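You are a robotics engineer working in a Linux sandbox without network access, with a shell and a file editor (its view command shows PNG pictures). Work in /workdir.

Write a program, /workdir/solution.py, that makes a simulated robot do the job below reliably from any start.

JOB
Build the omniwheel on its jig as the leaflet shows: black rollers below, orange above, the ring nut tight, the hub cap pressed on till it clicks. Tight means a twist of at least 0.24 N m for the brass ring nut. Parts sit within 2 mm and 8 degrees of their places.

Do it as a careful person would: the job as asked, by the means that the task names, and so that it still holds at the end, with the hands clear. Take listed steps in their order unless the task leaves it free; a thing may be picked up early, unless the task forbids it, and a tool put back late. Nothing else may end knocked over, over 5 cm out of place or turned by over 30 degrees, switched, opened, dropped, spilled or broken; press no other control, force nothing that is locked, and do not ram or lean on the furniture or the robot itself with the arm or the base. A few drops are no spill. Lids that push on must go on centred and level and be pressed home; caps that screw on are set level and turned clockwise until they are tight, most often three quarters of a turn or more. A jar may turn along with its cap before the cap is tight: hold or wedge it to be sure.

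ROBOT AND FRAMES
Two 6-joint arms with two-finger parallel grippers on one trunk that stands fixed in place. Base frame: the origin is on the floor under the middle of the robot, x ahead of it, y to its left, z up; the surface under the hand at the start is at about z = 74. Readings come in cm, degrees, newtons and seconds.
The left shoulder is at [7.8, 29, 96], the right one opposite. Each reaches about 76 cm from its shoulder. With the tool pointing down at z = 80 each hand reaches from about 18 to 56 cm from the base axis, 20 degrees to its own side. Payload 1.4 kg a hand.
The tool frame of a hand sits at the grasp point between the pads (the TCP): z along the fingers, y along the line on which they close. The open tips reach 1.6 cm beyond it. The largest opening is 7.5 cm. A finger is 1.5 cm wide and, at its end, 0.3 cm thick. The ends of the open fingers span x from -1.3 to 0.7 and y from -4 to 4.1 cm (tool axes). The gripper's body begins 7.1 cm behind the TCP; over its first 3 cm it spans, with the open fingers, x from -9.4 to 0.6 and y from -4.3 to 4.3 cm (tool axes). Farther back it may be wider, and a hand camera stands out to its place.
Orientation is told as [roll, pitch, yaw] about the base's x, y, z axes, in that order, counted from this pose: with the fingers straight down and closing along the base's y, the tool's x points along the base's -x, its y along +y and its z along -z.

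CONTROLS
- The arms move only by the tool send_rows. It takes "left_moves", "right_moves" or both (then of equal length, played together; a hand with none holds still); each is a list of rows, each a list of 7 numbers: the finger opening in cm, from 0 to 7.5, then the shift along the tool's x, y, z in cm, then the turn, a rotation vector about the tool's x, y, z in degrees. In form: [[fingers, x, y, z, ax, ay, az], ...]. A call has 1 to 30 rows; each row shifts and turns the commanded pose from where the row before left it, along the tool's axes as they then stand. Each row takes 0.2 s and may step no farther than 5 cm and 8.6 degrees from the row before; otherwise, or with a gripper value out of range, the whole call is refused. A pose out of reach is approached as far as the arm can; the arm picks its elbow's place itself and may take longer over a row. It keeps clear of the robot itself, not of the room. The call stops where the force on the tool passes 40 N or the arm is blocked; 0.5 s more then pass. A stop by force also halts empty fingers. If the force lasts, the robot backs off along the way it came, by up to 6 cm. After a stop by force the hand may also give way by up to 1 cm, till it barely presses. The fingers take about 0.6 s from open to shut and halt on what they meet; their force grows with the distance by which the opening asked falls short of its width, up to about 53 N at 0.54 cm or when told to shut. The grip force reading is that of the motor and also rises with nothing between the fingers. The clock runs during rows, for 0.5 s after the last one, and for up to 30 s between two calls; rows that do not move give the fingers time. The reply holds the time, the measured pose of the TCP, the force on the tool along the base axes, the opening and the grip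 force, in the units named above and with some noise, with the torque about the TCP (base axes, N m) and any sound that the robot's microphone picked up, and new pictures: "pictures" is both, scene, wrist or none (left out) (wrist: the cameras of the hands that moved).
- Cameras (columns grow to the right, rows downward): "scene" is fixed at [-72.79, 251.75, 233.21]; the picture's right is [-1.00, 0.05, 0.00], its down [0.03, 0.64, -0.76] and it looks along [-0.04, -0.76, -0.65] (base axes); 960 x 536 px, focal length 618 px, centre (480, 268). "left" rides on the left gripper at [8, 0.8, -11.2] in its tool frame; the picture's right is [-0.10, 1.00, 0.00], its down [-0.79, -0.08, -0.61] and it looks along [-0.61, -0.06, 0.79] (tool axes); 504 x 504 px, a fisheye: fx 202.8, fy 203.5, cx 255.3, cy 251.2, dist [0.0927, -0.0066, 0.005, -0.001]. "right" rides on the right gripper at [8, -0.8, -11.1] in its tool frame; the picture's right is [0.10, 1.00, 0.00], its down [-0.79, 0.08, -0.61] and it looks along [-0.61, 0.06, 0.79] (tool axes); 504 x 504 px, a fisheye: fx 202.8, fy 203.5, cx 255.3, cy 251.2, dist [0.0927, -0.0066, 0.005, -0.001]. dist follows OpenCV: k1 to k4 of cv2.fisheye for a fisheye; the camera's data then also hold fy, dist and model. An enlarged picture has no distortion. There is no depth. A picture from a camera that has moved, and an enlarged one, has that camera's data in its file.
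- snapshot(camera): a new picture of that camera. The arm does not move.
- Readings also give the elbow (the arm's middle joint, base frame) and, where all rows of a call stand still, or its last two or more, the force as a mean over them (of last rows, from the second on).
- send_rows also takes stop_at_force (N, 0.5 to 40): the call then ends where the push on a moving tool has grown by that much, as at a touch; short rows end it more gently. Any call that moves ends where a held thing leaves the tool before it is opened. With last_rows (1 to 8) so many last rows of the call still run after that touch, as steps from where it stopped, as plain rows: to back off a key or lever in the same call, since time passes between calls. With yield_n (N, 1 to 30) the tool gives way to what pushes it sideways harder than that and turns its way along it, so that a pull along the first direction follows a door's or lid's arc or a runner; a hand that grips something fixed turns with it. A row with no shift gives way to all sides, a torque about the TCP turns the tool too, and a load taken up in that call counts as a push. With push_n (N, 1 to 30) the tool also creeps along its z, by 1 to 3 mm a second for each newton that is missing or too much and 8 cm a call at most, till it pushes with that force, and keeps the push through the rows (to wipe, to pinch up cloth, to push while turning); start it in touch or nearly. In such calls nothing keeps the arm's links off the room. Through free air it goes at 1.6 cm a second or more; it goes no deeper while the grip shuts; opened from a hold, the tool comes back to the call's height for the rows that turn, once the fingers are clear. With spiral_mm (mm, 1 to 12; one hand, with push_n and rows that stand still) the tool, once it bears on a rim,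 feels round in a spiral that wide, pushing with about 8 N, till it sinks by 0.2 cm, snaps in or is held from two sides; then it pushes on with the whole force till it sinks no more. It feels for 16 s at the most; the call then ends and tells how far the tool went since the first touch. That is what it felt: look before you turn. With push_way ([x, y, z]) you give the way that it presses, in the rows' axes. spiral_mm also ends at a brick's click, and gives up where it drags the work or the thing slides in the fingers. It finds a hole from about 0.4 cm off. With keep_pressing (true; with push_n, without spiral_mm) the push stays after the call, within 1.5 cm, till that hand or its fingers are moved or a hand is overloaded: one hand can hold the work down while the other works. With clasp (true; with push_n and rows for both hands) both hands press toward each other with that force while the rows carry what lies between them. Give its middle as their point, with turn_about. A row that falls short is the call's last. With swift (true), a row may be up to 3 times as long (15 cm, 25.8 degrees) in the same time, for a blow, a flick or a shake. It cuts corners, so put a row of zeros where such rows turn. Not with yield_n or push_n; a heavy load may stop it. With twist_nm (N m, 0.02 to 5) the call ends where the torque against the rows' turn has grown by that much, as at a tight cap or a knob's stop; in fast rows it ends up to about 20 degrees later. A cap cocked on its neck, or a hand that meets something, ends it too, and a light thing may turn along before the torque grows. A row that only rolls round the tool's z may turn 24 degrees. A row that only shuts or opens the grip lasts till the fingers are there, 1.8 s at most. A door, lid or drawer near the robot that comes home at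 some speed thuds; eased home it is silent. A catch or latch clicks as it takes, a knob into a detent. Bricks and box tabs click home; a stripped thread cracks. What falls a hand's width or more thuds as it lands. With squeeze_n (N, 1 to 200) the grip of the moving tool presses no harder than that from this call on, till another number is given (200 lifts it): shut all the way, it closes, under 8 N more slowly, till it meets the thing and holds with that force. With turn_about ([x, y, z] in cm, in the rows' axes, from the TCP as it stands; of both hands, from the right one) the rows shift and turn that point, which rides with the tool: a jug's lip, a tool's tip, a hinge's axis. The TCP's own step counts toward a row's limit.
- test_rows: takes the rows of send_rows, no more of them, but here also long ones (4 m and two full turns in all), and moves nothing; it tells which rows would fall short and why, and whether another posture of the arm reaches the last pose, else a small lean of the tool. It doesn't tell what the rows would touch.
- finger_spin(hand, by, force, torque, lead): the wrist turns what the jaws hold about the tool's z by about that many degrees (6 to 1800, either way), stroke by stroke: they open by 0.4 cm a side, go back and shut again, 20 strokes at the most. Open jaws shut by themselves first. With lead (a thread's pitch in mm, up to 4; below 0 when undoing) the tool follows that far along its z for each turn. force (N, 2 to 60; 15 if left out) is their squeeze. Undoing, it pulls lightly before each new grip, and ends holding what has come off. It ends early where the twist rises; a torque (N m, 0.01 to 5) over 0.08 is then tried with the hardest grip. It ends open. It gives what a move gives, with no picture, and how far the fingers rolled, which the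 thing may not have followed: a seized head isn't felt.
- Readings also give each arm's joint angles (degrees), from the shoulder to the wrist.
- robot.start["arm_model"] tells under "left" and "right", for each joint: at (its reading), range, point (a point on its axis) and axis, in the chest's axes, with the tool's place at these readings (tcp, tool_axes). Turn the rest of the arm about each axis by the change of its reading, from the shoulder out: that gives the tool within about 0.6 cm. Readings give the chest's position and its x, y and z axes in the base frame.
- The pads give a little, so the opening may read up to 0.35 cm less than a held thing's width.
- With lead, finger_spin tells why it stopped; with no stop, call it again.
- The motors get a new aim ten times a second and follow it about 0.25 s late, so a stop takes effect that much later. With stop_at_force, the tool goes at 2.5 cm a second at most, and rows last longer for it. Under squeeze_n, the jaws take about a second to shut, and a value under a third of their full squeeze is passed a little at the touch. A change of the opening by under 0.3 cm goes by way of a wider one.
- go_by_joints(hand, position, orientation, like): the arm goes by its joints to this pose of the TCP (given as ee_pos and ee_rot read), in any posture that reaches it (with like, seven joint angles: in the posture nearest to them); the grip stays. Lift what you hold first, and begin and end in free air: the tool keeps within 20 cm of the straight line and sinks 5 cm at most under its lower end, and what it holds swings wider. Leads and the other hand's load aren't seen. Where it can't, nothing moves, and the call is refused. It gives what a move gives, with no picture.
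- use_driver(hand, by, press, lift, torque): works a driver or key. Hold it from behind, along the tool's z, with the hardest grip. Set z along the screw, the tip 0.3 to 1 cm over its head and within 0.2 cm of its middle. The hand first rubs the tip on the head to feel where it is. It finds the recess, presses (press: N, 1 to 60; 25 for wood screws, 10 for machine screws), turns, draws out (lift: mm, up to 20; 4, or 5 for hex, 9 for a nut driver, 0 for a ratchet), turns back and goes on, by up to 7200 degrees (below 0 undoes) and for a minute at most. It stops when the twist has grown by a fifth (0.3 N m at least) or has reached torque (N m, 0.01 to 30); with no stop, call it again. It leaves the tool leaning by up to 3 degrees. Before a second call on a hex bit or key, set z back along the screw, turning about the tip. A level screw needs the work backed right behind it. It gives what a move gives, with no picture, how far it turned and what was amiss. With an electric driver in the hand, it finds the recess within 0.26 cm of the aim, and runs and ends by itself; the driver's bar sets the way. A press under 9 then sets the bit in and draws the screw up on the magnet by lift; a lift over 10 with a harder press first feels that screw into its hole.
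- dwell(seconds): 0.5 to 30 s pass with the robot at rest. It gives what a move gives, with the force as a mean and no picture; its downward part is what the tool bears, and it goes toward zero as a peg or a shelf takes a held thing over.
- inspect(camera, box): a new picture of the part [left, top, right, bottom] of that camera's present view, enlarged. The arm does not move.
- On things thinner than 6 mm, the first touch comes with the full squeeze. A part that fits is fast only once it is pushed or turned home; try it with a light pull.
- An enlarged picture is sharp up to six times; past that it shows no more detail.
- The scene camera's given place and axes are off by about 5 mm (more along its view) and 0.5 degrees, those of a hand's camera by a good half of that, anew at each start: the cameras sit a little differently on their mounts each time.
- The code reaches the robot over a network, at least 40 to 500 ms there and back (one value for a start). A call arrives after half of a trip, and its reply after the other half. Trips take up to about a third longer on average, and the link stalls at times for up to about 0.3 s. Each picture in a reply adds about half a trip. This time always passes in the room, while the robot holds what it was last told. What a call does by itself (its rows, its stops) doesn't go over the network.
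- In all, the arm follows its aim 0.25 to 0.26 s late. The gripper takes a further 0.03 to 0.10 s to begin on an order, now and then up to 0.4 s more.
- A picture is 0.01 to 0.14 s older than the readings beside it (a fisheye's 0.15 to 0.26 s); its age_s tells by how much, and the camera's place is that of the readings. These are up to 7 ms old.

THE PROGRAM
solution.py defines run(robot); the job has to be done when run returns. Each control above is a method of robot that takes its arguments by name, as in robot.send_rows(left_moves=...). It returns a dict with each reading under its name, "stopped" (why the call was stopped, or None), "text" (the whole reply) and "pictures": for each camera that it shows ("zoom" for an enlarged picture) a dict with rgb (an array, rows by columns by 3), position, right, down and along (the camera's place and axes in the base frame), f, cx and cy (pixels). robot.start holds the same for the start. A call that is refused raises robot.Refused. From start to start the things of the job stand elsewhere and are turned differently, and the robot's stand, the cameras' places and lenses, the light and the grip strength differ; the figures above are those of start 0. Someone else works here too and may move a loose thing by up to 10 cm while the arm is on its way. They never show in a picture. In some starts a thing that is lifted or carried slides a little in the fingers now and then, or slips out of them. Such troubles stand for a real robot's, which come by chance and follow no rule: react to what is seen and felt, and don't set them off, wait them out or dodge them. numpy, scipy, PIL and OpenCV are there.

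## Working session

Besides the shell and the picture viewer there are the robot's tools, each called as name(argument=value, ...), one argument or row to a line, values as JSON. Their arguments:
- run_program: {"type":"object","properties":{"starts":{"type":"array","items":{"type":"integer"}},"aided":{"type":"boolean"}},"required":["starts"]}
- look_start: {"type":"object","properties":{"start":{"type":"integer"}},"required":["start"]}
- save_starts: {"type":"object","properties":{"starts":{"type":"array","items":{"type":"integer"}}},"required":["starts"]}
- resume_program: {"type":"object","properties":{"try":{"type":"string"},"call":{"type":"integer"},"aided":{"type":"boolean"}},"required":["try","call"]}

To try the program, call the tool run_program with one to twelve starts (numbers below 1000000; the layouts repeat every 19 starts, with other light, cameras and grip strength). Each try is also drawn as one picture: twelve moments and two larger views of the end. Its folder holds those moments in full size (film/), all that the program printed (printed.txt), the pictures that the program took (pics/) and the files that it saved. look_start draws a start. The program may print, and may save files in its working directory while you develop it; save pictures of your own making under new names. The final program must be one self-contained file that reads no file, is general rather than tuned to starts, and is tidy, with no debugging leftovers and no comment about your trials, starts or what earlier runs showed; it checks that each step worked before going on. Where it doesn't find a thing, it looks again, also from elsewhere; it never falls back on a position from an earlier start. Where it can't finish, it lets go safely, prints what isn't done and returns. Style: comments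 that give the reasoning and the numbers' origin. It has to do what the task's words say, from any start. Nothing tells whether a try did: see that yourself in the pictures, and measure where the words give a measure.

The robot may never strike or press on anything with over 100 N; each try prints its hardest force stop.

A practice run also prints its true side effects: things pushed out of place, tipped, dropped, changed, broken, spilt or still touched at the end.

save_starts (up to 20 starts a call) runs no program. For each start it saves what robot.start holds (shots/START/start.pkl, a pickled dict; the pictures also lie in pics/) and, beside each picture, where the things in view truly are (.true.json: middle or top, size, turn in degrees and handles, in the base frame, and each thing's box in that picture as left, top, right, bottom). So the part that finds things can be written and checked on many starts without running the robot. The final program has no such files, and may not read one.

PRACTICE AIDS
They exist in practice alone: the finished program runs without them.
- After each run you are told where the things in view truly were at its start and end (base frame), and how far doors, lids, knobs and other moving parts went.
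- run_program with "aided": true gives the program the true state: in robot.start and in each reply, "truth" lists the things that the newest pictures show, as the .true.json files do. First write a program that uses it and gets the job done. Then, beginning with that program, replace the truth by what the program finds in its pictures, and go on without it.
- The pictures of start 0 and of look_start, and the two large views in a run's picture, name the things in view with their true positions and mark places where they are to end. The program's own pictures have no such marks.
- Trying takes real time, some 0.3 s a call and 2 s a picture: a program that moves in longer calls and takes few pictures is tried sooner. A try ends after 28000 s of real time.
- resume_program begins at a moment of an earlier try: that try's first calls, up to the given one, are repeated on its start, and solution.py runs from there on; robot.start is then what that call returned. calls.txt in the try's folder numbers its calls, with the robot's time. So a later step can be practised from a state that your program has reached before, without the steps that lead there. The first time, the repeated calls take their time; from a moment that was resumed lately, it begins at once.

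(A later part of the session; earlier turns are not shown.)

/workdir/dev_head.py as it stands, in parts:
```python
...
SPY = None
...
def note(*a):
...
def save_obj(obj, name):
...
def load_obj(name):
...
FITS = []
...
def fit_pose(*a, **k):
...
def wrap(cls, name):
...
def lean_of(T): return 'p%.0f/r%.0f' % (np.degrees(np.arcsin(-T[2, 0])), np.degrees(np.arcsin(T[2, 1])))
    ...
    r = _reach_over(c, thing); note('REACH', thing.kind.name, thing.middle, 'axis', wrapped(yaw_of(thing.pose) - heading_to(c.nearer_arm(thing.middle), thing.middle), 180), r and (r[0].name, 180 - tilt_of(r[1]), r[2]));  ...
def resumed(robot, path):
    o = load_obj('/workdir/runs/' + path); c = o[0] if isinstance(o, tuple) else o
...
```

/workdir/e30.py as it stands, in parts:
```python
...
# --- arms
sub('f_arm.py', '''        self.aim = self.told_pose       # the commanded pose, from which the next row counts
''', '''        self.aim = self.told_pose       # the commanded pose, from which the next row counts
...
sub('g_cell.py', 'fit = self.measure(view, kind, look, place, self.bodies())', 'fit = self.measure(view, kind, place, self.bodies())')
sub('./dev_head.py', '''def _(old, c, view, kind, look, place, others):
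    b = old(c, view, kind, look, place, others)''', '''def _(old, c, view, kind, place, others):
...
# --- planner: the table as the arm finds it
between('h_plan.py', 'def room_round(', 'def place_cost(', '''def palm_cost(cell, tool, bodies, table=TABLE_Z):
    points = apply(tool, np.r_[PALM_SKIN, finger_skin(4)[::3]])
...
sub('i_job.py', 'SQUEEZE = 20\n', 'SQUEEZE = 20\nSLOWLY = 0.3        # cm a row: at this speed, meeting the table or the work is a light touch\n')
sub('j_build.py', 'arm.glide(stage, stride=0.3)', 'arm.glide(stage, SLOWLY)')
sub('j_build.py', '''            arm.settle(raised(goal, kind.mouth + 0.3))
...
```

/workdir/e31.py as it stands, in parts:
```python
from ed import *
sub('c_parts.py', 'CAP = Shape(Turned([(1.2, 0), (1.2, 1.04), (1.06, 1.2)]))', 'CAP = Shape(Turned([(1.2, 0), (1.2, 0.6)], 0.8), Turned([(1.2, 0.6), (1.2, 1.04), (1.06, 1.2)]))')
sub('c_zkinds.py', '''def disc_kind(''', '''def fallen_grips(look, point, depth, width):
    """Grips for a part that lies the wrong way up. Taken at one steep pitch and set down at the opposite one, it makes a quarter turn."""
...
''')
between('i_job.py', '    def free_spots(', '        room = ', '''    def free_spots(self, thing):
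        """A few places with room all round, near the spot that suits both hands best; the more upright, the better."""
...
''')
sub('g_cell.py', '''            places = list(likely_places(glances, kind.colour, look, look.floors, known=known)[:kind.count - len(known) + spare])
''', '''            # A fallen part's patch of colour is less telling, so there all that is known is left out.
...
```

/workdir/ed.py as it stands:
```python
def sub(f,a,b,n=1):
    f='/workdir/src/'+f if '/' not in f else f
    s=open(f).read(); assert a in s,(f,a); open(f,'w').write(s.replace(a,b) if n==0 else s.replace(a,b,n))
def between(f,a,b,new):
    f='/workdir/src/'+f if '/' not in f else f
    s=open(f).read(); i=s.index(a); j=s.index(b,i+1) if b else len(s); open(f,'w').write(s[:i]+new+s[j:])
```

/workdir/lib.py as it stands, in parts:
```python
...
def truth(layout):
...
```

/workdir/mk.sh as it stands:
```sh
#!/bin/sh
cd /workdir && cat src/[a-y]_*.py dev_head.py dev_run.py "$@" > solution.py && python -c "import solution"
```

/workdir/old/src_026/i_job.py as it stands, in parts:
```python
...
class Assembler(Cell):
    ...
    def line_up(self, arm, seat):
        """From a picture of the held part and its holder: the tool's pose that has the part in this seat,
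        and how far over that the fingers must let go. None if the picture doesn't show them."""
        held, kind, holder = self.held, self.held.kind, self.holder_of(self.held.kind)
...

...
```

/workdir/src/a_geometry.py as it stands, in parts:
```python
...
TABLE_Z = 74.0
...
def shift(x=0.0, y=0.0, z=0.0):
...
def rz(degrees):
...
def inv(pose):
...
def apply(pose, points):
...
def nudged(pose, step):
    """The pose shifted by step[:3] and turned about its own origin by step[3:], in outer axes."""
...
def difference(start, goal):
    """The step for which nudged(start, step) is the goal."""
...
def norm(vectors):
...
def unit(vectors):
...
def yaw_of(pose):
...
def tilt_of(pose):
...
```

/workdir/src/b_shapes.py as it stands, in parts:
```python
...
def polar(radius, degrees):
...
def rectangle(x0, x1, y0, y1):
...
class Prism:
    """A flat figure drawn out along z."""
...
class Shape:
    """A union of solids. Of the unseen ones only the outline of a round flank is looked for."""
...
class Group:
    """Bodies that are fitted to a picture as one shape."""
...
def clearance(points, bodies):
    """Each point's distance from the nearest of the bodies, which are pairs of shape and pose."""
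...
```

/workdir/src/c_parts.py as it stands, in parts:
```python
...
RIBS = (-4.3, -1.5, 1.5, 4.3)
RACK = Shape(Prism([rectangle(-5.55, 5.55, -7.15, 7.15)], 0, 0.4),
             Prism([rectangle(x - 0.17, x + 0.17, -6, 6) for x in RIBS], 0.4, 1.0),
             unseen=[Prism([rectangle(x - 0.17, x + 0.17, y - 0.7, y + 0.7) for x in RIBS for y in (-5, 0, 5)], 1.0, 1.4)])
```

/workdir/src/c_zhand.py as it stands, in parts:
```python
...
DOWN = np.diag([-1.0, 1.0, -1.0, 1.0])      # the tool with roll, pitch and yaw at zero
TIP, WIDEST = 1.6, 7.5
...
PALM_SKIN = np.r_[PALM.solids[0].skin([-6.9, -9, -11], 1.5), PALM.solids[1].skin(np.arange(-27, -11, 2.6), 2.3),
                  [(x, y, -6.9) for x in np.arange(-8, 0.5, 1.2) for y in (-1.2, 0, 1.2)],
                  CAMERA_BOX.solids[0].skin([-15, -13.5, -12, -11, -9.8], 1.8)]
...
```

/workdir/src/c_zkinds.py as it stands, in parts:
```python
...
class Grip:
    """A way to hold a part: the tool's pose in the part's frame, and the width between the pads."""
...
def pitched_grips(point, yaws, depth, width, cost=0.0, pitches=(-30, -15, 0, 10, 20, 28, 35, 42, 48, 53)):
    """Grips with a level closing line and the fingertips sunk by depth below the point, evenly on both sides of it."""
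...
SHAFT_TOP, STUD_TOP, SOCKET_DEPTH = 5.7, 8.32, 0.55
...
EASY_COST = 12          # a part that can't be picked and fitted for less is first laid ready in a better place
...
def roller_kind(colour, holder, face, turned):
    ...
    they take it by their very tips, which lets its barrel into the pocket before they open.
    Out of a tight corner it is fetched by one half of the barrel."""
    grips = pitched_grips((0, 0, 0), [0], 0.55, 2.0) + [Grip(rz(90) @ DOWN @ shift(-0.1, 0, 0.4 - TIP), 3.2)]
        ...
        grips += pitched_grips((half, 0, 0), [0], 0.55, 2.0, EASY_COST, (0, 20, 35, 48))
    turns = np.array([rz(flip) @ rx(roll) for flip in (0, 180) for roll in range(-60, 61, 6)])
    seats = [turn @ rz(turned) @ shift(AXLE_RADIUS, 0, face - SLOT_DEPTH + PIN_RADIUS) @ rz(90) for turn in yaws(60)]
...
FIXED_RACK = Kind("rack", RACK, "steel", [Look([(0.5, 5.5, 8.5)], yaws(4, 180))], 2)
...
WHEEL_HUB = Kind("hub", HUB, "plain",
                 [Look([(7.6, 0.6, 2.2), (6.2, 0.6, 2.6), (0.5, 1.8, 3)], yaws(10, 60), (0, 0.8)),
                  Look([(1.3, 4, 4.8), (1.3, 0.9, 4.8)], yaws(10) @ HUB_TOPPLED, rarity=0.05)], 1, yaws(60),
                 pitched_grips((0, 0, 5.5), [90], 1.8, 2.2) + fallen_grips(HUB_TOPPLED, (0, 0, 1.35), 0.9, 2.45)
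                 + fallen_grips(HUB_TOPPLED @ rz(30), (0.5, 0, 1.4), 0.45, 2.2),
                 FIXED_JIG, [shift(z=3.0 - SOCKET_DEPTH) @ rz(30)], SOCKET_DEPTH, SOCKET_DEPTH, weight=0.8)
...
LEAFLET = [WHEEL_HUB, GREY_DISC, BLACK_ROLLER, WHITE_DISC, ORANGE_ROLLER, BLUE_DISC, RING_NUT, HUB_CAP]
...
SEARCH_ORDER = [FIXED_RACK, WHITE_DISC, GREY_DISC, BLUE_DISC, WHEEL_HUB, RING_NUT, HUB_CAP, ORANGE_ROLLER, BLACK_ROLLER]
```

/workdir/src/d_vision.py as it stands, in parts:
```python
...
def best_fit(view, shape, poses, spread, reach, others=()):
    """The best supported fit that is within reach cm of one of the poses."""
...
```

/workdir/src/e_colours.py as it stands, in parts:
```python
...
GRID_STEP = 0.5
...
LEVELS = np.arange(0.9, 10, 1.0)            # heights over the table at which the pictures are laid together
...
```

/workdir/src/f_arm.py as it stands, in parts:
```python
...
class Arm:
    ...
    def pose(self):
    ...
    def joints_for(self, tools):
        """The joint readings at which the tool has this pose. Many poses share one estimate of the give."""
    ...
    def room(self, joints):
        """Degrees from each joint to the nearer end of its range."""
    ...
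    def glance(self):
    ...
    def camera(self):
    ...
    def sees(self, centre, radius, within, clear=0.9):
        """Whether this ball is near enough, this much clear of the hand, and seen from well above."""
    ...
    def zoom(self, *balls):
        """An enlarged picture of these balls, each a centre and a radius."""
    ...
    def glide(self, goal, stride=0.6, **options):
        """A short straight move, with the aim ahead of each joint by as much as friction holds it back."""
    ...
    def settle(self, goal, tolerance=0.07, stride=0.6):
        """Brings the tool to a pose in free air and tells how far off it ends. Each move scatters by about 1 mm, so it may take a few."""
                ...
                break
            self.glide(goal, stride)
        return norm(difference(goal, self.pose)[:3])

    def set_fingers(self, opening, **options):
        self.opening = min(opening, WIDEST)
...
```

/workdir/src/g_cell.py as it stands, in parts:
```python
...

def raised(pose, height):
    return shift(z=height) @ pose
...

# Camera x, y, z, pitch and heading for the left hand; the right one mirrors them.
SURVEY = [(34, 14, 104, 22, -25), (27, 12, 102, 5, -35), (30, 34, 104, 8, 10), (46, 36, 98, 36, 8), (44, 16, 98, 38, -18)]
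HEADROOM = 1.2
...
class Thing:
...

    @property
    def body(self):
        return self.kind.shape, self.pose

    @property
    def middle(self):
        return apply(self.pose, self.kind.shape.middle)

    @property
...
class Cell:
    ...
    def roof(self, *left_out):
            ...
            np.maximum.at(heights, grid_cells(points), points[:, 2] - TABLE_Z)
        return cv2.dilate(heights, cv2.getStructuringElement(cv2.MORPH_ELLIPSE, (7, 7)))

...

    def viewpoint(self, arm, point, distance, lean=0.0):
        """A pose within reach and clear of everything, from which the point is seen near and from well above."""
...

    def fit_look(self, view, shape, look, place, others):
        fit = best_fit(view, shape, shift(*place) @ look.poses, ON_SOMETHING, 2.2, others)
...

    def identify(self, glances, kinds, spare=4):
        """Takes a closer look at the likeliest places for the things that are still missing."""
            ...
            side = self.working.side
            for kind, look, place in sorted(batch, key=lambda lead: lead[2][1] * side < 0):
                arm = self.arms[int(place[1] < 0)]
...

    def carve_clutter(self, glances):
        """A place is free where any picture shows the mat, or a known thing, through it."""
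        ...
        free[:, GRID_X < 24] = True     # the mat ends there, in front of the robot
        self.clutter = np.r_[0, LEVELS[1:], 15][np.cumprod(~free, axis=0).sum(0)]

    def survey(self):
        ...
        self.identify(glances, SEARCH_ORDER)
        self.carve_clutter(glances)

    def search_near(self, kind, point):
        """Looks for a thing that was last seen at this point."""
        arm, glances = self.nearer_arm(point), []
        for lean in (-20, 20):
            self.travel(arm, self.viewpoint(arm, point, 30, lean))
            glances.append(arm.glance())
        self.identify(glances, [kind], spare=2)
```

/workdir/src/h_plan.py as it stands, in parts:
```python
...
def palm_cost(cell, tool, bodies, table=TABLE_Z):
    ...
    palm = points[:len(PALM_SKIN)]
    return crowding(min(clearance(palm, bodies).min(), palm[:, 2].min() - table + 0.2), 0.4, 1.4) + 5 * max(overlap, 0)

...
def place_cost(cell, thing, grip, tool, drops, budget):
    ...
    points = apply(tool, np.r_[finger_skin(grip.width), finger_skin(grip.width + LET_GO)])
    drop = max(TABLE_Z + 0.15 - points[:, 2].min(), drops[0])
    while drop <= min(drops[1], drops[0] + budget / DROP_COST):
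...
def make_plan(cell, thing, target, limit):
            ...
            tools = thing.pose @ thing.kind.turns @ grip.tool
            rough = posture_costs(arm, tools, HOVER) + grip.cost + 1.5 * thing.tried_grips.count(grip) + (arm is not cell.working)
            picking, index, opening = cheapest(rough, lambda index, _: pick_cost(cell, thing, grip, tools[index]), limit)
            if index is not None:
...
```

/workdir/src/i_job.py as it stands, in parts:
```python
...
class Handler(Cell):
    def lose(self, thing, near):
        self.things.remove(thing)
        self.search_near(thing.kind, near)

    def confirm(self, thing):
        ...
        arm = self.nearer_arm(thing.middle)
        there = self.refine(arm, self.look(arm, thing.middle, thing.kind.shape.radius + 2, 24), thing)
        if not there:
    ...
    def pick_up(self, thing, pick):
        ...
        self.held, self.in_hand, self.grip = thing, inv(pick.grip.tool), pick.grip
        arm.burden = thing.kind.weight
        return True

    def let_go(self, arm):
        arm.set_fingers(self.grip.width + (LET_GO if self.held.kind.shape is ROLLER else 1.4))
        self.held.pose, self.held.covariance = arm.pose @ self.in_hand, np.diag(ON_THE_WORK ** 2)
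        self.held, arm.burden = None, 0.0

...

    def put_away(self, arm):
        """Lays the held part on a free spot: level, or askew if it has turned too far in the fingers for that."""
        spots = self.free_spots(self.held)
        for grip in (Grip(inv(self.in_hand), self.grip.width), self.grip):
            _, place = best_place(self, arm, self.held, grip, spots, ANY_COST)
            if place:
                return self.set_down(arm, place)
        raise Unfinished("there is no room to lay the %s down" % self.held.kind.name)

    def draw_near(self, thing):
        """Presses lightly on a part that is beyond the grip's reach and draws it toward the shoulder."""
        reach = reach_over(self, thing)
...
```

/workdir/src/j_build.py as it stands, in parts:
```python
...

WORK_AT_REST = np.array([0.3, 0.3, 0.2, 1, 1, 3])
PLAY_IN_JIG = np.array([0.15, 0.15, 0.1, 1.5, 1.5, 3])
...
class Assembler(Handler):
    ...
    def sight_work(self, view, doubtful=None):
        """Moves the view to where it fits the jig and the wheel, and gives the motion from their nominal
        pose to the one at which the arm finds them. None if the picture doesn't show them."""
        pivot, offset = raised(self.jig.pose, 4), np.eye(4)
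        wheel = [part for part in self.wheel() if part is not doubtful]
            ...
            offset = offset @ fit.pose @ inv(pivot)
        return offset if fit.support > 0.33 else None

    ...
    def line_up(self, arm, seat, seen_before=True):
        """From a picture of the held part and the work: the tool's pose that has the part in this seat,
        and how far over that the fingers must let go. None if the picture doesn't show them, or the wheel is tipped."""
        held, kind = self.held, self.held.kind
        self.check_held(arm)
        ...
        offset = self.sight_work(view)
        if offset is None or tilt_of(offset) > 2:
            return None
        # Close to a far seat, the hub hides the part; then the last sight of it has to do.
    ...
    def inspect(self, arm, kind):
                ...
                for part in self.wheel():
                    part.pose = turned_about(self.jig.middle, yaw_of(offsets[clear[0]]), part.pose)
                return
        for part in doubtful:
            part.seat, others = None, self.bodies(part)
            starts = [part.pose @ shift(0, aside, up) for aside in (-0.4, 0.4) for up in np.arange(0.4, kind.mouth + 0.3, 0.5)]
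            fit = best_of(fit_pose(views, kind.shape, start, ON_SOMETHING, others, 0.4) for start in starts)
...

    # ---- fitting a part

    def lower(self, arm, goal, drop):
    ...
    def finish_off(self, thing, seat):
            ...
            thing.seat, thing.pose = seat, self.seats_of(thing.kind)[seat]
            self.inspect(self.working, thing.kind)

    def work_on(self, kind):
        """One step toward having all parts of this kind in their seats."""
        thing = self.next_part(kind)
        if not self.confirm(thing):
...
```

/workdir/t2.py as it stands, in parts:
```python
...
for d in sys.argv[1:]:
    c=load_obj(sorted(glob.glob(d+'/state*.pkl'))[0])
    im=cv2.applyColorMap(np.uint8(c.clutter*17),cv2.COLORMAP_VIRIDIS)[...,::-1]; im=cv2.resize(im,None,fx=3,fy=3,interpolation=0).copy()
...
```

```bash
cd /workdir && cat > e1.py <<'EOF'
from ed import *
between('g_cell.py', '    def viewpoint(self', '    def fit_look(self', '''    def viewpoint(self, arm, point, distance, lean=None, screens=()):
        """A pose within reach and clear of everything, from which the point is seen near, from well above and past the screens."""
        choices = np.array(list(product(distance + np.arange(0, 25, 3), range(-30, 66, 5), (0, -25, 25) if lean is None else [lean])))
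        tools = np.array([looking_at(arm, point, *choice) for choice in choices])
        cramped = np.maximum(5 - arm.room(arm.joints_for(tools)).min(1), 0) + self.lift_needed(arm, tools)
        costs = np.abs(choices - [0, 15, 0]) @ [1, 0.3, 0.2] + 20 * cramped + 40 * screened((tools @ arm.mount)[:, :3, 3], point, screens)
        tool = tools[np.argmin(costs)]
        return raised(tool, self.lift_needed(arm, tool))

    def look(self, arm, point, radius, within, lean=None, screens=()):
        """An enlarged picture of this ball. The hand moves only if it has to, or if a lean is asked for."""
        if lean is not None or not arm.sees(point, radius, within) or screened(arm.camera.pose[:3, 3], point, screens) > 0.2:
            self.travel(arm, self.viewpoint(arm, point, min(0.8 * within, 28), lean, screens))
        return arm.zoom((point, radius))

''')
sub('g_cell.py', 'def raised(pose, height):', '''def screened(eyes, point, bodies):
    """How much of a small thing at this point the bodies hide from each eye."""
    rim = point + np.c_[polar(1, range(0, 360, 60)), np.zeros(6)]
    sight = rim + unit(eyes[..., None, None, :] - rim) * np.arange(1.5, 14, 0.5)[:, None, None]
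    return (clearance(sight, bodies) < 0.1).any(-2).mean(-1)


def raised(pose, height):''')
between('g_cell.py', "            for kind, look, place in sorted(batch", "    def carve_clutter", '''            for lead in sorted(batch, key=lambda lead: lead[2][1] * side < 0):
                self.follow_up(*lead)

''')
sub('g_cell.py', '    def identify(self, glances', '''    def follow_up(self, kind, look, place):
        """Notes the thing if an enlarged picture shows it near this place. In doubt, the hand goes closer for another."""
        arm, others = self.arms[int(place[1] < 0)], self.bodies()
        for within, lean in ((42, None), (22, 10)):
            view = self.look(arm, place + apply(look.poses[0], kind.shape.middle), kind.shape.radius + 2, within, lean, others)
            fit = self.measure(view, kind, place, others)
            known = any(norm(fit.pose[:3, 3] - thing.pose[:3, 3]) < 1.4 for thing in self.every(kind))
            if known or coloured(arm, [view], kind, fit.pose, others) < 0.45:
                return
            if abs(fit.support - GOOD_SUPPORT) > 0.1:
                break
        if fit.support > GOOD_SUPPORT:
            self.things.append(Thing(kind, fit))

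    def identify(self, glances''')
sub('g_cell.py', '''        self.carve_clutter(glances)

    def search_near(self, kind, point):
        """Looks for a thing that was last seen at this point."""''', '''        self.carve_clutter(glances)
        # A dark part on the jig is easily missed, and the wheel would bury it.
        if any(len(self.every(kind)) < kind.count for kind in LEAFLET):
            self.search_near(SEARCH_ORDER, self.jig.middle)

    def search_near(self, kinds, point):
        """Looks round this point for the missing things of these kinds."""''')
sub('g_cell.py', "self.viewpoint(arm, point, 30, lean))\n            glances.append(arm.glance())\n        self.identify(glances, [kind], spare=2)", "self.viewpoint(arm, point, 27, lean, self.bodies()))\n            glances.append(arm.glance())\n        self.identify(glances, kinds, spare=2)")
sub('i_job.py', 'self.search_near(thing.kind, near)', 'self.search_near([thing.kind], near)')
sub('i_job.py', 'thing.kind.shape.radius + 2, 24), thing)', 'thing.kind.shape.radius + 2, 24, screens=self.bodies(thing)), thing)')
EOF
python e1.py; grep -n "measure" runs/033_start*/notes.txt | awk '{for(i=1;i<=NF;i++) if($i=="sup"){s=$(i+1);c=$(i+3)}; if (c>0.45) print int(s*20)/20}' | sort | uniq -c; cat t28.py t31.py; ls runs/033_start14/*.pkl | head -80
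```

```text
      1 0.1
      1 0.15
      3 0.2
      5 0.25
      6 0.3
      7 0.35
      9 0.4
     48 0.45
     37 0.5
     27 0.55
     50 0.6
     55 0.65
     49 0.7
     49 0.75
     12 0.8
      3 0.85
from lib import *
c,th,tg=load_obj('runs/033_start14/plan234.pkl')
i,j=grid_cells(th.middle); print(th.middle)
for a in range(i-6,i+12): print(''.join('R' if (a,b)==(i,j) else '.123456789abcdef'[int(round(c.clutter[a,b]))] for b in range(j-6,j+20)))
p,q=make_plan(c,th,tg,12); pts=apply(p.tool,np.r_[PALM_SKIN,finger_skin(4)[::3]]); o=c.clutter[grid_cells(pts)]+74-pts[:,2]; print(o.max(),pts[o.argmax()])
print([ (n,x) for n,x,y in truth(14) if 'roller' not in n and 'disc' not in n])
for f in glob.glob('shots/14/pics/*.true.json'):
    j=json.load(open(f)); j=j if isinstance(j,list) else next(v for v in j.values() if isinstance(v,list))
    print([(t['name'],t.get('size')) for t in j if 'ball' in t['name'] or 'rack' in t['name']])
from lib import *
c,arm,place=load_obj('runs/033_start18/inst237.pkl'); th=c.held
th.pose=place.tool@c.in_hand
sp=c.free_spots(th); print(th.kind.looks.index(th.look),np.array(sp.seats)[::5,:3,3],sp.costs[::5])
tools=np.asarray(sp.seats)[:,None]@th.kind.turns@c.grip.tool
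pc=posture_costs(arm,tools,HOVER); print(pc.min(1)); k=np.unravel_index(pc.argmin(),pc.shape); T=tools[k]; print(lean_of(T),place_cost(c,th,c.grip,T,sp.drops,50))
print(best_place(c,arm,th,c.grip,sp,98)[0], apply(T,PALM_SKIN)[:,2].min())
runs/033_start14/fin108.pkl
runs/033_start14/fin158.pkl
runs/033_start14/fin180.pkl
runs/033_start14/fin205.pkl
runs/033_start14/fin228.pkl
runs/033_start14/fin277.pkl
runs/033_start14/fin348.pkl
runs/033_start14/glances082.pkl
runs/033_start14/glances399.pkl
runs/033_start14/glances436.pkl
runs/033_start14/glances488.pkl
runs/033_start14/h097.pkl
runs/033_start14/h101.pkl
runs/033_start14/h107.pkl
runs/033_start14/h112.pkl
runs/033_start14/h112_110.pkl
runs/033_start14/h128.pkl
runs/033_start14/h133.pkl
runs/033_start14/h140.pkl
runs/033_start14/h142.pkl
runs/033_start14/h148.pkl
runs/033_start14/h150.pkl
runs/033_start14/h157.pkl
runs/033_start14/h162.pkl
runs/033_start14/h162_160.pkl
runs/033_start14/h173.pkl
runs/033_start14/h176.pkl
runs/033_start14/h179.pkl
runs/033_start14/h184.pkl
runs/033_start14/h184_182.pkl
runs/033_start14/h194.pkl
runs/033_start14/h198.pkl
runs/033_start14/h204.pkl
runs/033_start14/h209.pkl
runs/033_start14/h209_207.pkl
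runs/033_start14/h219.pkl
runs/033_start14/h222.pkl
runs/033_start14/h227.pkl
runs/033_start14/h232.pkl
runs/033_start14/h232_230.pkl
runs/033_start14/h269.pkl
runs/033_start14/h271.pkl
runs/033_start14/h276.pkl
runs/033_start14/h281.pkl
runs/033_start14/h281_279.pkl
runs/033_start14/h305.pkl
runs/033_start14/h313.pkl
runs/033_start14/h327.pkl
runs/033_start14/h327_325.pkl
runs/033_start14/h339.pkl
runs/033_start14/h344.pkl
runs/033_start14/h347.pkl
runs/033_start14/h352.pkl
runs/033_start14/h352_350.pkl
runs/033_start14/inst095.pkl
runs/033_start14/inst126.pkl
runs/033_start14/inst171.pkl
runs/033_start14/inst192.pkl
runs/033_start14/inst217.pkl
runs/033_start14/inst267.pkl
runs/033_start14/inst303.pkl
runs/033_start14/inst337.pkl
runs/033_start14/log.pkl
runs/033_start14/m044.pkl
runs/033_start14/m045.pkl
runs/033_start14/m046.pkl
runs/033_start14/m047.pkl
runs/033_start14/m048.pkl
runs/033_start14/m049.pkl
runs/033_start14/m050.pkl
runs/033_start14/m052.pkl
runs/033_start14/m053.pkl
runs/033_start14/m055.pkl
runs/033_start14/m059.pkl
runs/033_start14/m061.pkl
runs/033_start14/m063.pkl
runs/033_start14/m065.pkl
runs/033_start14/m067.pkl
runs/033_start14/m068.pkl
runs/033_start14/m069.pkl
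```

```bash
cd /workdir && grep -h "measure" runs/03[23]_start*/notes.txt | python -c "
import sys,re,collections
d=collections.defaultdict(list)
for l in sys.stdin:
    m=re.match(r'\[(\d+) \d+\]\s+measure (.*?) (left|right) .* sup (\S+) col (\S+)',l)
    if m and int(m[1])<110 and float(m[5])>0.45: d[m[2]].append(float(m[4]))
for k,v in d.items(): print(k,len(v),sorted(v)[:22])
"; python t28.py
```

```text
rack 38 [0.07, 0.1, 0.47, 0.49, 0.51, 0.51, 0.52, 0.53, 0.53, 0.53, 0.55, 0.55, 0.55, 0.55, 0.55, 0.56, 0.56, 0.57, 0.57, 0.57, 0.57, 0.57]
white disc 19 [0.08, 0.6, 0.61, 0.61, 0.61, 0.62, 0.62, 0.63, 0.63, 0.63, 0.64, 0.64, 0.65, 0.66, 0.66, 0.66, 0.66, 0.66, 0.66]
blue disc 18 [0.66, 0.68, 0.71, 0.71, 0.72, 0.72, 0.72, 0.73, 0.73, 0.74, 0.74, 0.75, 0.75, 0.76, 0.76, 0.78, 0.79, 0.79]
hub 18 [0.5, 0.52, 0.53, 0.54, 0.55, 0.56, 0.59, 0.59, 0.59, 0.59, 0.59, 0.6, 0.61, 0.65, 0.66, 0.67, 0.69, 0.69]
ring nut 18 [0.39, 0.61, 0.64, 0.64, 0.66, 0.67, 0.67, 0.67, 0.67, 0.68, 0.69, 0.69, 0.7, 0.78, 0.79, 0.81, 0.83, 0.87]
hub cap 18 [0.67, 0.7, 0.7, 0.7, 0.71, 0.72, 0.72, 0.74, 0.74, 0.75, 0.77, 0.79, 0.79, 0.79, 0.8, 0.82, 0.83, 0.85]
orange roller 109 [0.45, 0.5, 0.5, 0.54, 0.54, 0.54, 0.54, 0.54, 0.55, 0.56, 0.57, 0.57, 0.57, 0.59, 0.6, 0.62, 0.64, 0.64, 0.64, 0.64, 0.64, 0.64]
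grey disc 18 [0.6, 0.6, 0.61, 0.62, 0.63, 0.63, 0.63, 0.64, 0.64, 0.66, 0.66, 0.66, 0.67, 0.67, 0.67, 0.68, 0.69, 0.7]
black roller 124 [0.2, 0.2, 0.21, 0.21, 0.22, 0.32, 0.32, 0.35, 0.36, 0.4, 0.41, 0.42, 0.46, 0.49, 0.5, 0.5, 0.5, 0.52, 0.53, 0.53, 0.54, 0.54]
[46.85 38.79 75.07]
..........................
..........................
..........................
..........................
..............6655........
................655.......
......R........66654......
...............666542.....
..............7766653.....
.............766666632....
............6666666532....
...........55656666652....
...........44555555555....
.............444444444....
.................222233...
..........................
..........................
..........................
-0.27167516273402725 [45.22 37.46 74.27]
[('wheel hub', array([ 62.7, -23.7,  78.2]))]
[]
[]
[]
```

```bash
cd /workdir && cat > t32.py <<'EOF'
import glob,re,sys
rows=[]
for f in sorted(glob.glob('runs/0%s_start*/notes.txt'%sys.argv[1])):
    h=w=d=None
    for l in open(f):
        if 'PLAN' in l and ' w ' in l: w=l.split(' w ')[1].split()[0]
        if 'HEIGHT' in l: h=float(l.split()[-1])
        if 'LINE at' in l: d=float(l.split()[-1])
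        if ('INSTALLED' in l or 'NOT SEATED' in l) and 'roller' in l and h is not None: rows.append((h,d,w,'INSTALLED' in l,f[5:-10],l.split()[0])); h=None
import collections
c=collections.Counter((r[2],round(r[0],1),r[3]) for r in rows)
for k in sorted(c): print(k,c[k])
print([r for r in rows if not r[3]])
EOF
python t32.py '3[0-3]'
```

```text
('2.0', 0.0, True) 1
('2.0', 0.1, False) 1
('2.0', 0.1, True) 6
('2.0', 0.2, True) 34
('2.0', 0.3, True) 39
('2.0', 0.4, True) 25
('2.0', 0.5, True) 28
('2.0', 0.6, True) 9
('2.0', 0.7, True) 5
('2.0', 0.8, True) 5
('2.0', 1.0, True) 2
('2.0', 1.1, True) 3
('2.0', 1.2, True) 3
('3.2', 0.7, True) 1
('3.2', 0.8, True) 1
('3.2', 0.9, True) 5
('3.2', 1.0, True) 2
('3.2', 1.1, False) 1
('3.2', 1.1, True) 8
('3.2', 1.2, True) 8
('3.2', 1.3, True) 5
('3.2', 1.4, True) 1
[(1.07, 1.07, '3.2', False, '033_start18', '[229'), (0.14, 0.22, '2.0', False, '033_start9', '[253')]
```

```bash
cd /workdir && cat > e2.py <<'EOF'
from ed import *
sub('g_cell.py', "            if abs(fit.support - GOOD_SUPPORT) > 0.1:\n", "            if not GOOD_SUPPORT - 0.12 < fit.support < GOOD_SUPPORT + 0.06:\n")
between('c_parts.py', "RACK = Shape(", None, '''RACK = Shape(Prism([rectangle(-5.55, 5.55, -7.15, 7.15)], 0, 0.4),
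             Prism([rectangle(x - 0.2, x + 0.2, -6, 6) for x in RIBS], 0.4, 1.5),
             unseen=[Prism([rectangle(x - 0.2, x + 0.2, y - 0.55, y + 0.55) for x in RIBS for y in (-5, 0, 5)], 1.5, 1.85)])
''')
between('c_zkinds.py', '    Out of a tight corner', '    turns = np.array([rz(flip)', '''    Out of a tight corner it is fetched by one half of the barrel; out of a groove, by its top or askew by the pins."""
    by_pins = rz(90) @ DOWN @ shift(-0.2, 0, 0.35 - TIP)
    grips = pitched_grips((0, 0, 0), [0], 0.55, 2.0) + [Grip(by_pins, 3.2)]
    for point, width in (((-0.8, 0, 0), 2.0), ((0.8, 0, 0), 2.0), ((0, 0, 0.8), 1.94)):
        grips += pitched_grips(point, [0], 0.55, width, EASY_COST, (0, 20, 35, 48))
    grips += [Grip(rz(askew) @ by_pins @ shift(0.3), 3.2, EASY_COST) for askew in (-12, 0, 12)]
''')
sub('g_cell.py', '''        self.clutter = np.r_[0, LEVELS[1:], 15][np.cumprod(~free, axis=0).sum(0)]
''', '''        # Each picture's error shaves a little off, about 1 cm in all.
        self.clutter = widened(np.r_[0, LEVELS[1:], 15][np.cumprod(~free, axis=0).sum(0)], 1.0)
''')
sub('g_cell.py', "return cv2.dilate(heights, cv2.getStructuringElement(cv2.MORPH_ELLIPSE, (7, 7)))", "return widened(heights, 1.5)")
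sub('g_cell.py', "# Camera x, y, z, pitch and heading", '''def widened(heights, margin):
    size = 2 * round(margin / GRID_STEP) + 1
    return cv2.dilate(heights, cv2.getStructuringElement(cv2.MORPH_ELLIPSE, (size, size)))


# Camera x, y, z, pitch and heading''')
sub('h_plan.py', "+ 5 * max(overlap, 0)", "+ 12 * np.sqrt(max(overlap, 0))")
sub('h_plan.py', "    drop = max(TABLE_Z + 0.15 - points[:, 2].min(), drops[0])", "    drop = max(TABLE_Z + 0.15 - points[:, 2].min(), TABLE_Z + 0.35 - apply(tool, PALM_SKIN)[:, 2].min(), drops[0])")
sub('h_plan.py', "            rough = posture_costs(arm, tools, HOVER) + grip.cost + 1.5 * thing.tried_grips.count(grip) + (arm is not cell.working)\n",
"""            failures = sum((tried is grip) + (tried.width == grip.width) for tried in thing.tried_grips)
            rough = posture_costs(arm, tools, HOVER) + grip.cost + 1.5 * failures + (arm is not cell.working)
""")
sub('f_arm.py', '''            self.glide(goal, stride)
        return''', '''            self.glide(goal, stride)
            if self.pose[2, 3] > goal[2, 3] + 0.6:      # something holds it up
                break
        return''')
sub('i_job.py', '''        arm.burden = thing.kind.weight
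        return True
''', '''        arm.burden = thing.kind.weight
        if norm(thing.lean) > 6:
            # It may be wedged. Set level, it comes away without taking anything along.
            for height in (0.3, 1.3):
                arm.glide(nudged(thing.pose, [0, 0, height, *-thing.lean]) @ pick.grip.tool, SLOWLY, swing=3)
        return True
''')
sub('g_cell.py', '''    @property
    def place(self):''', '''    @property
    def lean(self):
        """The turn by which it is off level."""
        ups = (self.pose @ self.kind.turns @ inv(self.look.poses[0]))[:, :3, 2]
        return np.degrees(np.cross([0, 0, 1], ups[ups[:, 2].argmax()]))

    @property
    def place(self):''')
between('i_job.py', '    def put_away(self', '    def draw_near', '''    def put_away(self, arm):
        """Lays the held part on a free spot: level, or as it hangs if it has turned too far in the fingers for that."""
        spots = self.free_spots(self.held)
        _, place = best_place(self, arm, self.held, Grip(inv(self.in_hand), self.grip.width), spots, ANY_COST)
        if place is None:
            spot = spots.seats[0][:3, 3]
            tool = shift(*spot) @ tool_turn(heading_to(arm, spot), 20)
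            place = Place(tool, self.lift_needed(arm, tool) - HEADROOM + 0.3, 0, spots.seats[0])
        self.set_down(arm, place)

''')
sub('j_build.py', "None if the picture doesn't show them.\"\"\"\n        pivot", "None if the picture doesn't show them, or the wheel is tipped.\"\"\"\n        pivot")
sub('j_build.py', "return offset if fit.support > 0.33 else None", "return offset if fit.support > 0.33 and tilt_of(offset) < 2.2 else None")
sub('j_build.py', "must let go. None if the picture doesn't show them, or the wheel is tipped.", "must let go. None if the picture doesn't show them.")
sub('j_build.py', "        if offset is None or tilt_of(offset) > 2:\n", "        if offset is None:\n")
sub('j_build.py', '''                    part.pose = turned_about(self.jig.middle, yaw_of(offsets[clear[0]]), part.pose)
                return
''', '''                    part.pose = turned_about(self.jig.middle, yaw_of(offsets[clear[0]]), part.pose)
                return
            if len(leans) == 2:
                self.right_wheel(arm)
''')
sub('j_build.py', '''    # ---- fitting a part
''', '''    def right_wheel(self, arm):
        """If the hub has climbed onto the rim of its socket, which tips it by 9 degrees, takes the wheel by its top and sets it back."""
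        hub, wheel = self.every(WHEEL_HUB)[0], self.wheel()
        group, others = Group([(part.kind.shape, inv(hub.pose) @ part.pose) for part in wheel]), self.bodies(*wheel)
        starts = np.array([hub.pose] + [nudged(hub.pose, [0, 0, 0.3, *tilt, 0]) for tilt in polar(9, range(0, 360, 30))])
        view = self.look(arm, hub.middle, 7, 25)
        fit = best_fit(view, group, np.concatenate([starts @ rz(yaw) for yaw in (0, -8, 8, -16, 16)]), ON_THE_WORK, 1.0, others)
        if fit.support < GOOD_SUPPORT or tilt_of(fit.pose) < 3:
            return
        headings = heading_to(arm, hub.middle) - yaw_of(fit.pose) + np.array([-30, 0, 30])
        grips = np.array([grip.tool for grip in pitched_grips((0, 0, STUD_TOP), headings, 1.3, 1.54)])
        seat = most_like(self.seats_of(WHEEL_HUB)[0] @ WHEEL_HUB.turns, fit.pose)
        costs = posture_costs(arm, fit.pose @ grips, HOVER) + posture_costs(arm, seat @ grips, 1)
        grip = grips[np.argmin(costs + [palm_cost(self, fit.pose @ grip, [(group, fit.pose)]) for grip in grips])]
        arm.opening = 4.6       # wide enough for the nut, if that is on already
        self.travel(arm, raised(fit.pose @ grip, 2), descent=1)
        fit = fit_pose(arm.zoom((hub.middle, 7)), group, fit.pose, fit.covariance + np.diag(TRAINED_ARM ** 2), others, 0.3)
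        arm.settle(fit.pose @ grip, 0.12)
        arm.set_fingers(0, squeeze_n=SQUEEZE)
        arm.burden = sum(part.kind.weight for part in wheel)
        arm.settle(raised(seat @ grip, SOCKET_DEPTH + 0.2), 0.1, SLOWLY)
        arm.glide(seat @ grip, SLOWLY)
        arm.burden = 0.0
        arm.glide(seat @ grip, SLOWLY)
        arm.set_fingers(4.6)
        for part, (_, on_hub) in zip(wheel, group.bodies):
            part.pose = seat @ on_hub

    # ---- fitting a part
''')
sub('j_build.py', '''            self.inspect(self.working, thing.kind)

    def work_on''', '''            self.inspect(self.working, thing.kind)
        else:
            self.right_wheel(self.working)

    def work_on''')
sub('./dev_head.py', "def resumed(robot", '''@wrap(Assembler, 'right_wheel')
def _(old, c, arm):
    note('!right_wheel'); n = SPY.n; save_obj(c, 'rw%03d.pkl' % n); old(c, arm); note('  righted' if SPY.n > n + 3 else '  upright', [(round(f.support, 2), round(tilt_of(f.pose), 1)) for f in FITS[-4:]])
def resumed(robot''')
EOF
python e2.py; ./mk.sh x7.py; grep -h " work True" runs/03[23]_start*/notes.txt | python -c "
import sys,re,numpy as np
v=[np.array(l.split('off [')[1].split(']')[0].split(),float) for l in sys.stdin]
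t=np.array([np.hypot(a[3],a[4]) for a in v]); print(len(t),np.percentile(t,[50,90,99]),np.sort(t)[-30:].round(1))"; cat x[5689].py | head -40; python sm.py 033_start18 | tail -20 | cut -c1-1500
```

```text
1756 [0.30314972 0.62008059 1.09942495] [1.  1.  1.  1.  1.  1.  1.  1.  1.1 1.1 1.1 1.1 1.1 1.1 1.1 1.1 1.2 1.2
 1.2 1.2 1.3 1.3 1.3 1.3 1.5 1.5 1.5 1.8 1.9 2.7]
def main(robot):
    c = Cell(robot); c.survey(); save_obj(c, 'state%03d.pkl' % robot.n)
    print([(k.name[:5], len(c.every(k))) for k in SEARCH_ORDER if len(c.every(k)) != k.count])
def main(robot):
    c = Assembler(robot); c.clutter[:] = 0; a = c.arms[0]
    P = shift(36, 12, 92) @ tool_turn(-20, 20)
    c.travel(a, P)
    rng = np.random.default_rng(1)
    def stats(tag, n=12):
        es = []
        for k in range(n):
            g = shift(*rng.normal(0, .5, 3)) @ P; a.glide(g); es.append(difference(g, a.pose))
        print(tag, np.mean(es, 0), np.std(es, 0)[:3])
    stats('before')
    for rep in range(2):
        r = a.follow(a.line(a.pose, shift(6, 6, 4) @ P), stop_at_force=0.5); print(r['stopped'])
        c.move(a, P); stats('after stop')
        a.aim = nudged(a.aim, [0.3, -0.3, 0.3, 0.5, 0.5, 0])
        T = raised(a.told_pose, 0.0 if rep else 1.0)
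        pos = np.round(T[:3, 3], 2); rot = np.round(Rotation.from_matrix((T @ DOWN)[:3, :3]).as_euler('xyz', degrees=True), 2)
        t = robot.clock
        r = a.read(robot.go_by_joints(hand='left', position=pos.tolist(), orientation=rot.tolist()))
        print('gbj', pos, rot, r['left_ee_pos'], r['left_ee_rot'], r['stopped'], robot.clock - t, [l for l in r['text'].split('\n') if not l.startswith(('left_', 'right_', 'chest'))])
        a.aim = T
        stats('after gbj')
def true_of(kind):
    for l in LOG[::-1]:
        if l[0] == 'call':
            for t in l[4].get('truth', []):
                if t['name'].endswith(kind.name) and 'centre' in t: return '%s t%s' % (t['centre'], t.get('tilt'))
def rescue(c, kind, near):
    c.lose(c.every(kind)[0], near); s = ''
    for k in range(5):
        if not c.every(kind): s += ' LOST'; c.survey()
        th = c.every(kind)[0]
        if not c.confirm(th): s += ' gone'; continue
        s += ' @%d L%d(%s)' % (SPY.n, kind.looks.index(th.look), true_of(kind))
        if th.look is kind.looks[0]: break
        c.move_aside(th)
    print(kind.name, s)
033_start18 [76 88] !survey lacks |80 hub r w2.2 d0.0 p20/r0 ok2 |115 grey l w5.71 d0.0 p48/r0 [127 165] !nopick |129 grey l w5.71 d0.0 p48/r0 ok1 |160 black l w2.0 d0.22 p34/r-42 ok1 |183 black l w2.0 d0.22 p-0/r36 ok1 |205 black l w3.2 d0.95 p24/r0 [223 320] !doubt black roller 5 0.13 0.52 [ 0.13 -0.    0.52 -0.06 16.27 -0.1 ] [229 328] !doubt black roller 5 0.11 0.33 [ 0.1  -0.01  0.5  -0.04  5.78  3.72] NOTSEATED1 |230 black r w2.0 d0.22 p36/r42 [239 352] !lineup none [241 354] !lineup none [241 354] !NOT INSERTED [241 354] END real 399 wait 296 
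```

```bash
cd /workdir && cat > t33.py <<'EOF'
from lib import *
for n in (239,241):
    c,view,_=load_obj('runs/033_start18/h%d.pkl'%n)
    hub, wheel = c.every(WHEEL_HUB)[0], c.wheel()
    group, others = Group([(part.kind.shape, inv(hub.pose) @ part.pose) for part in wheel]), c.bodies(*wheel)
    starts = np.array([hub.pose] + [nudged(hub.pose, [0, 0, 0.3, *tilt, 0]) for tilt in polar(9, range(0, 360, 30))])
    t=time.time()
    fit = best_fit(view, group, np.concatenate([starts @ rz(yaw) for yaw in (0, -8, 8, -16, 16)]), ON_THE_WORK, 1.0, others)
    print(fit.support,difference(hub.pose,fit.pose),time.time()-t)
c,th,tg=load_obj('runs/033_start14/plan234.pkl')
for tgt,lim in ((tg,12),(c.free_spots(th),98)):
    r=make_plan(c,th,tgt,lim)
    print(r and (r[0].arm.name,th.kind.grips.index(r[0].grip),r[0].grip.width,r[0].opening,lean_of(r[0].tool),pick_cost(c,th,r[0].grip,r[0].tool)))
rack=min(c.every(FIXED_RACK),key=lambda r:norm(r.middle-th.middle)); print(difference(np.eye(4),inv(rack.pose)@th.pose))
EOF
python t33.py; cat x10.py x11.py 2>/dev/null | head -20; grep -l resumed x*.py
```

```text
0.3105287056417899 [ 0.1  -0.23  0.45 -8.26 -5.44  0.86] 1.2389800548553467
0.4815880181264529 [-0.09 -0.39  0.44 -7.96 -6.26 -1.11] 1.1776466369628906
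('left', 5, 2.0, 3.5, 'p28/r6', (np.float64(0.08852490093945566), 3.5))
('left', 10, 3.2, 4.7, 'p12/r0', (np.float64(0.0), 4.7))
[ -0.4   10.65   1.01   0.38   0.06 136.95]
```

```bash
cd /workdir && python sm.py 033_start14 | cut -c1-2200; cat > t33.py <<'EOF'
from lib import *
for f in sorted(glob.glob('runs/03[23]_start*/')):
    st=sorted(glob.glob(f+'state*.pkl'))
    if not st: continue
    c=load_obj(st[0])
    for th in c.loose():
        if not c.every(FIXED_RACK): continue
        rack=min(c.every(FIXED_RACK),key=lambda r:norm(r.middle-th.middle)); d=difference(np.eye(4),inv(rack.pose)@th.pose)
        if abs(d[0])<7 and abs(d[1])<8.5:
            print(f,th.kind.name,d,th.middle)
            r=make_plan(c,th,c.free_spots(th),98)
            print('   ',r and (r[0].arm.name,th.kind.grips.index(r[0].grip),r[0].grip.width,r[0].opening,lean_of(r[0].tool),pick_cost(c,th,r[0].grip,r[0].tool)))
EOF
python t33.py
```

```text
033_start14 [82 113] !survey lacks black roller |84 hub r w2.2 d0.0 p35/r0 ok1 |116 grey l w5.71 d0.0 p28/r0 ok3 |164 black l w2.0 d0.22 p-0/r-36 ok1 |186 black l w2.0 d0.22 p25/r42 ok1 |210 black l w2.0 d0.22 p30/r-42 ok1 |234 black l w2.0 d0.26 p22/r36 [245 394] !nopick |247 black l w2.0 d0.5 p18/r24 [258 418] !nopick |260 black l w3.2 d0.78 p-0/r0 ok1 |283 black l w2.0 d0.26 p28/r-36 [294 482] !nopick |296 black l w3.2 d0.78 p-0/r0 [320 526] !NOT INSERTED |329 black r w2.0 d0.5 p43/r24 ok1 [399 666] !survey lacks black roller [436 714] !survey lacks 438 GONE 448 GONE [488 782] !survey lacks |490 black- |490 black l w2.0 d0.0 p-15/r0 [500 806] !nopick |502 black- |502 black l w3.2 d0.0 p-6/r-0 504 GONE [504 814] !nopick |506 black- |506 black l w2.0 d0.0 p10/r0 [516 838] !nopick |518 black- |518 black l w3.2 d0.0 p-6/r-0 520 GONE [520 846] !nopick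 |522 black- |522 black l w3.2 d0.0 p-6/r-0 524 GONE [524 852] !nopick |526 black- |526 black l w2.0 d0.0 p20/r0 [536 876] !nopick |538 black- |538 black l w3.2 d0.0 p-6/r-0 540 GONE [540 884] !nopick |542 black- |542 black l w2.0 d0.0 p-0/r0 [555 910] !nopick |557 black- |557 black l w3.2 d0.0 p-6/r-0 559 GONE [559 918] !nopick |561 black- |561 black l w2.0 d0.0 p-15/r0 [572 942] !nopick |574 black l w2.0 d0.38 p24/r-30 [584 965] !nopick |586 black- |586 black l w3.2 d0.0 p-6/r-0 588 GONE [588 972] !nopick |590 black- |590 black l w2.0 d0.0 p35/r0 [601 997] !nopick |603 black- |603 black l w2.0 d0.0 p20/r0 [613 1019] !nopick |615 black- |615 black l w2.0 d0.0 p28/r0 [626 1043] !nopick |628 black- |628 black l w2.0 d0.0 p-15/r0 [639 1068] !nopick |641 black- |641 black l w2.0 d0.0 p42/r0 [652 1092] !nopick |654 black- |654 black l w3.2 d0.0 p-6/r-0 656 GONE [656 1101] !nopick |658 black- |658 black l w2.0 d0.0 p48/r0 [668 1124] !nopick |670 black- |670 black l w2.0 d0.0 p20/r0 [680 1147] !nopick |682 black- |682 black l w3.2 d0.0 p-6/r-0 [693 1171] !nopick |695 black- |695 black l w2.0 d0.0 p-15/r0 [705 1193] !nopick |707 black- |707 black l w2.0 d0.0 p10/r0 [718 1218] !nopick |720 black- |720 black l w3.2 d0.0 p-6/r-0 722 GONE [722 1228] !nopick |724 black- |724 black l w2.0 d0.0 p10/r0 [734 1251] !nopick |736 black-

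runs/032_start2/ orange roller [ -3.    -1.58   1.75   1.9   -0.13 173.56] [ 50.74 -13.09  75.84]
    ('left', 7, 2.0, 3.5, 'p43/r0', (np.float64(0.8336484594471301), 3.5))
runs/032_start3/ black roller [   6.91   -4.18    1.18  -15.03    1.29 -176.33] [40.16 32.54 75.31]
    ('left', 2, 2.0, 3.5, 'p10/r-1', (np.float64(0.0), 3.5))
runs/032_start4/ black roller [  2.7   -1.03   1.05   0.18  -0.65 -81.71] [45.96 19.22 75.16]
    ('left', 23, 3.2, 4.2, 'p12/r3', (np.float64(20.0383288443594), 4.2))
runs/032_start5/ black roller [  -0.97   -8.46    1.04    8.67    9.62 -103.04] [50.25 -2.4  75.14]
    ('left', 3, 2.0, 3.5, 'p21/r2', (np.float64(0.028859534928760863), 3.5))
runs/033_start10/ black roller [-6.89  2.14  1.02  0.15  0.17 31.94] [42.02 32.25 75.07]
    ('left', 4, 2.0, 3.5, 'p20/r-6', (np.float64(0.1732034384658901), 3.5))
runs/033_start18/ black roller [-0.15  5.09  1.22  0.58  0.29 83.22] [47.19 24.66 75.38]
    ('left', 10, 3.2, 4.7, 'p12/r0', (np.float64(0.3414913789910017), 4.7))
runs/033_start2/ orange roller [ -2.94  -1.53   1.98   3.96   0.26 172.65] [ 50.72 -13.08  76.1 ]
    ('left', 7, 2.0, 3.5, 'p45/r-6', (np.float64(0.24281805359429143), 3.5))
```

```bash
cd /workdir && python - <<'EOF'
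from ed import *
sub('j_build.py',"if fit.support < GOOD_SUPPORT or tilt_of(fit.pose) < 3:","if fit.support < WORK_SUPPORT or tilt_of(fit.pose) < 3:")
sub('j_build.py',"return offset if fit.support > 0.33 and","return offset if fit.support > WORK_SUPPORT and")
sub('j_build.py',"WORK_AT_REST =","WORK_SUPPORT = 0.33     # the wheel has many edges between parts of like colour, and more in the hand's shadow\nWORK_AT_REST =")
from lib import *
for l in range(19):
    print(l,[(n,c) for n,c,y in truth(l) if 'roller' in n and c[2]>75.12])
EOF
cat > res.sh <<'EOF'
#!/bin/sh
cd /workdir; cat > xr.py <<E
def main(robot):
    c = resumed(robot, '$1')
    $2
    do_job(c, robot)
E
./mk.sh xr.py
EOF
chmod +x res.sh; ls runs/033_start14/state*; ./res.sh 033_start18/state229.pkl "global BUDGET; BUDGET = 330"
```

```text
0 [('black barrel roller', array([52.9, 11.5, 75.8]))]
1 [('black barrel roller', array([47.5, -1. , 75.8]))]
2 [('black barrel roller', array([52.1,  7.3, 75.8])), ('orange barrel roller', array([ 50.9, -12.7,  75.8])), ('orange barrel roller', array([47.2,  9.1, 75.8]))]
3 [('black barrel roller', array([48.7,  5.3, 75.8])), ('black barrel roller', array([40.9, 27.5, 75.4])), ('black barrel roller', array([52.4,  9.9, 75.8]))]
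4 [('black barrel roller', array([45.1, 20. , 75.4])), ('orange barrel roller', array([44.7, -3.3, 75.8]))]
5 [('black barrel roller', array([48.8, 14.5, 75.8])), ('orange barrel roller', array([51.8,  7.5, 75.8]))]
6 [('black barrel roller', array([52.4, -3.5, 75.8])), ('black barrel roller', array([48.6, -9.8, 75.8]))]
7 []
8 [('black barrel roller', array([47.2,  9.6, 75.8]))]
9 []
10 []
11 [('black barrel roller', array([47. , 14. , 75.8]))]
12 []
13 [('orange barrel roller', array([ 47.9, -14.1,  76. ]))]
14 [('black barrel roller', array([45.1, 31.9, 75.4]))]
15 [('orange barrel roller', array([26.7, -3.4, 75.9]))]
16 [('orange barrel roller', array([43.6, -0.4, 75.8]))]
17 [('orange barrel roller', array([43.4, -2.1, 75.8]))]
18 [('black barrel roller', array([48.3, 24. , 75.4]))]
runs/033_start14/state082.pkl
runs/033_start14/state112.pkl
runs/033_start14/state162.pkl
runs/033_start14/state184.pkl
runs/033_start14/state209.pkl
runs/033_start14/state232.pkl
runs/033_start14/state245.pkl
runs/033_start14/state258.pkl
runs/033_start14/state281.pkl
runs/033_start14/state294.pkl
runs/033_start14/state327.pkl
runs/033_start14/state352.pkl
runs/033_start14/state436.pkl
runs/033_start14/state446.pkl
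runs/033_start14/state459.pkl
runs/033_start14/state488.pkl
runs/033_start14/state500.pkl
runs/033_start14/state504.pkl
runs/033_start14/state516.pkl
runs/033_start14/state520.pkl
runs/033_start14/state524.pkl
runs/033_start14/state536.pkl
runs/033_start14/state540.pkl
runs/033_start14/state555.pkl
runs/033_start14/state559.pkl
runs/033_start14/state572.pkl
runs/033_start14/state584.pkl
runs/033_start14/state588.pkl
runs/033_start14/state601.pkl
runs/033_start14/state613.pkl
runs/033_start14/state626.pkl
runs/033_start14/state639.pkl
runs/033_start14/state652.pkl
runs/033_start14/state656.pkl
runs/033_start14/state668.pkl
runs/033_start14/state680.pkl
runs/033_start14/state693.pkl
runs/033_start14/state705.pkl
runs/033_start14/state718.pkl
runs/033_start14/state722.pkl
runs/033_start14/state734.pkl
runs/033_start14/state746.pkl
runs/033_start14/state759.pkl
runs/033_start14/state771.pkl
runs/033_start14/state775.pkl
runs/033_start14/state788.pkl
runs/033_start14/state801.pkl
runs/033_start14/state814.pkl
runs/033_start14/state827.pkl
runs/033_start14/state839.pkl
runs/033_start14/state843.pkl
runs/033_start14/state856.pkl
```

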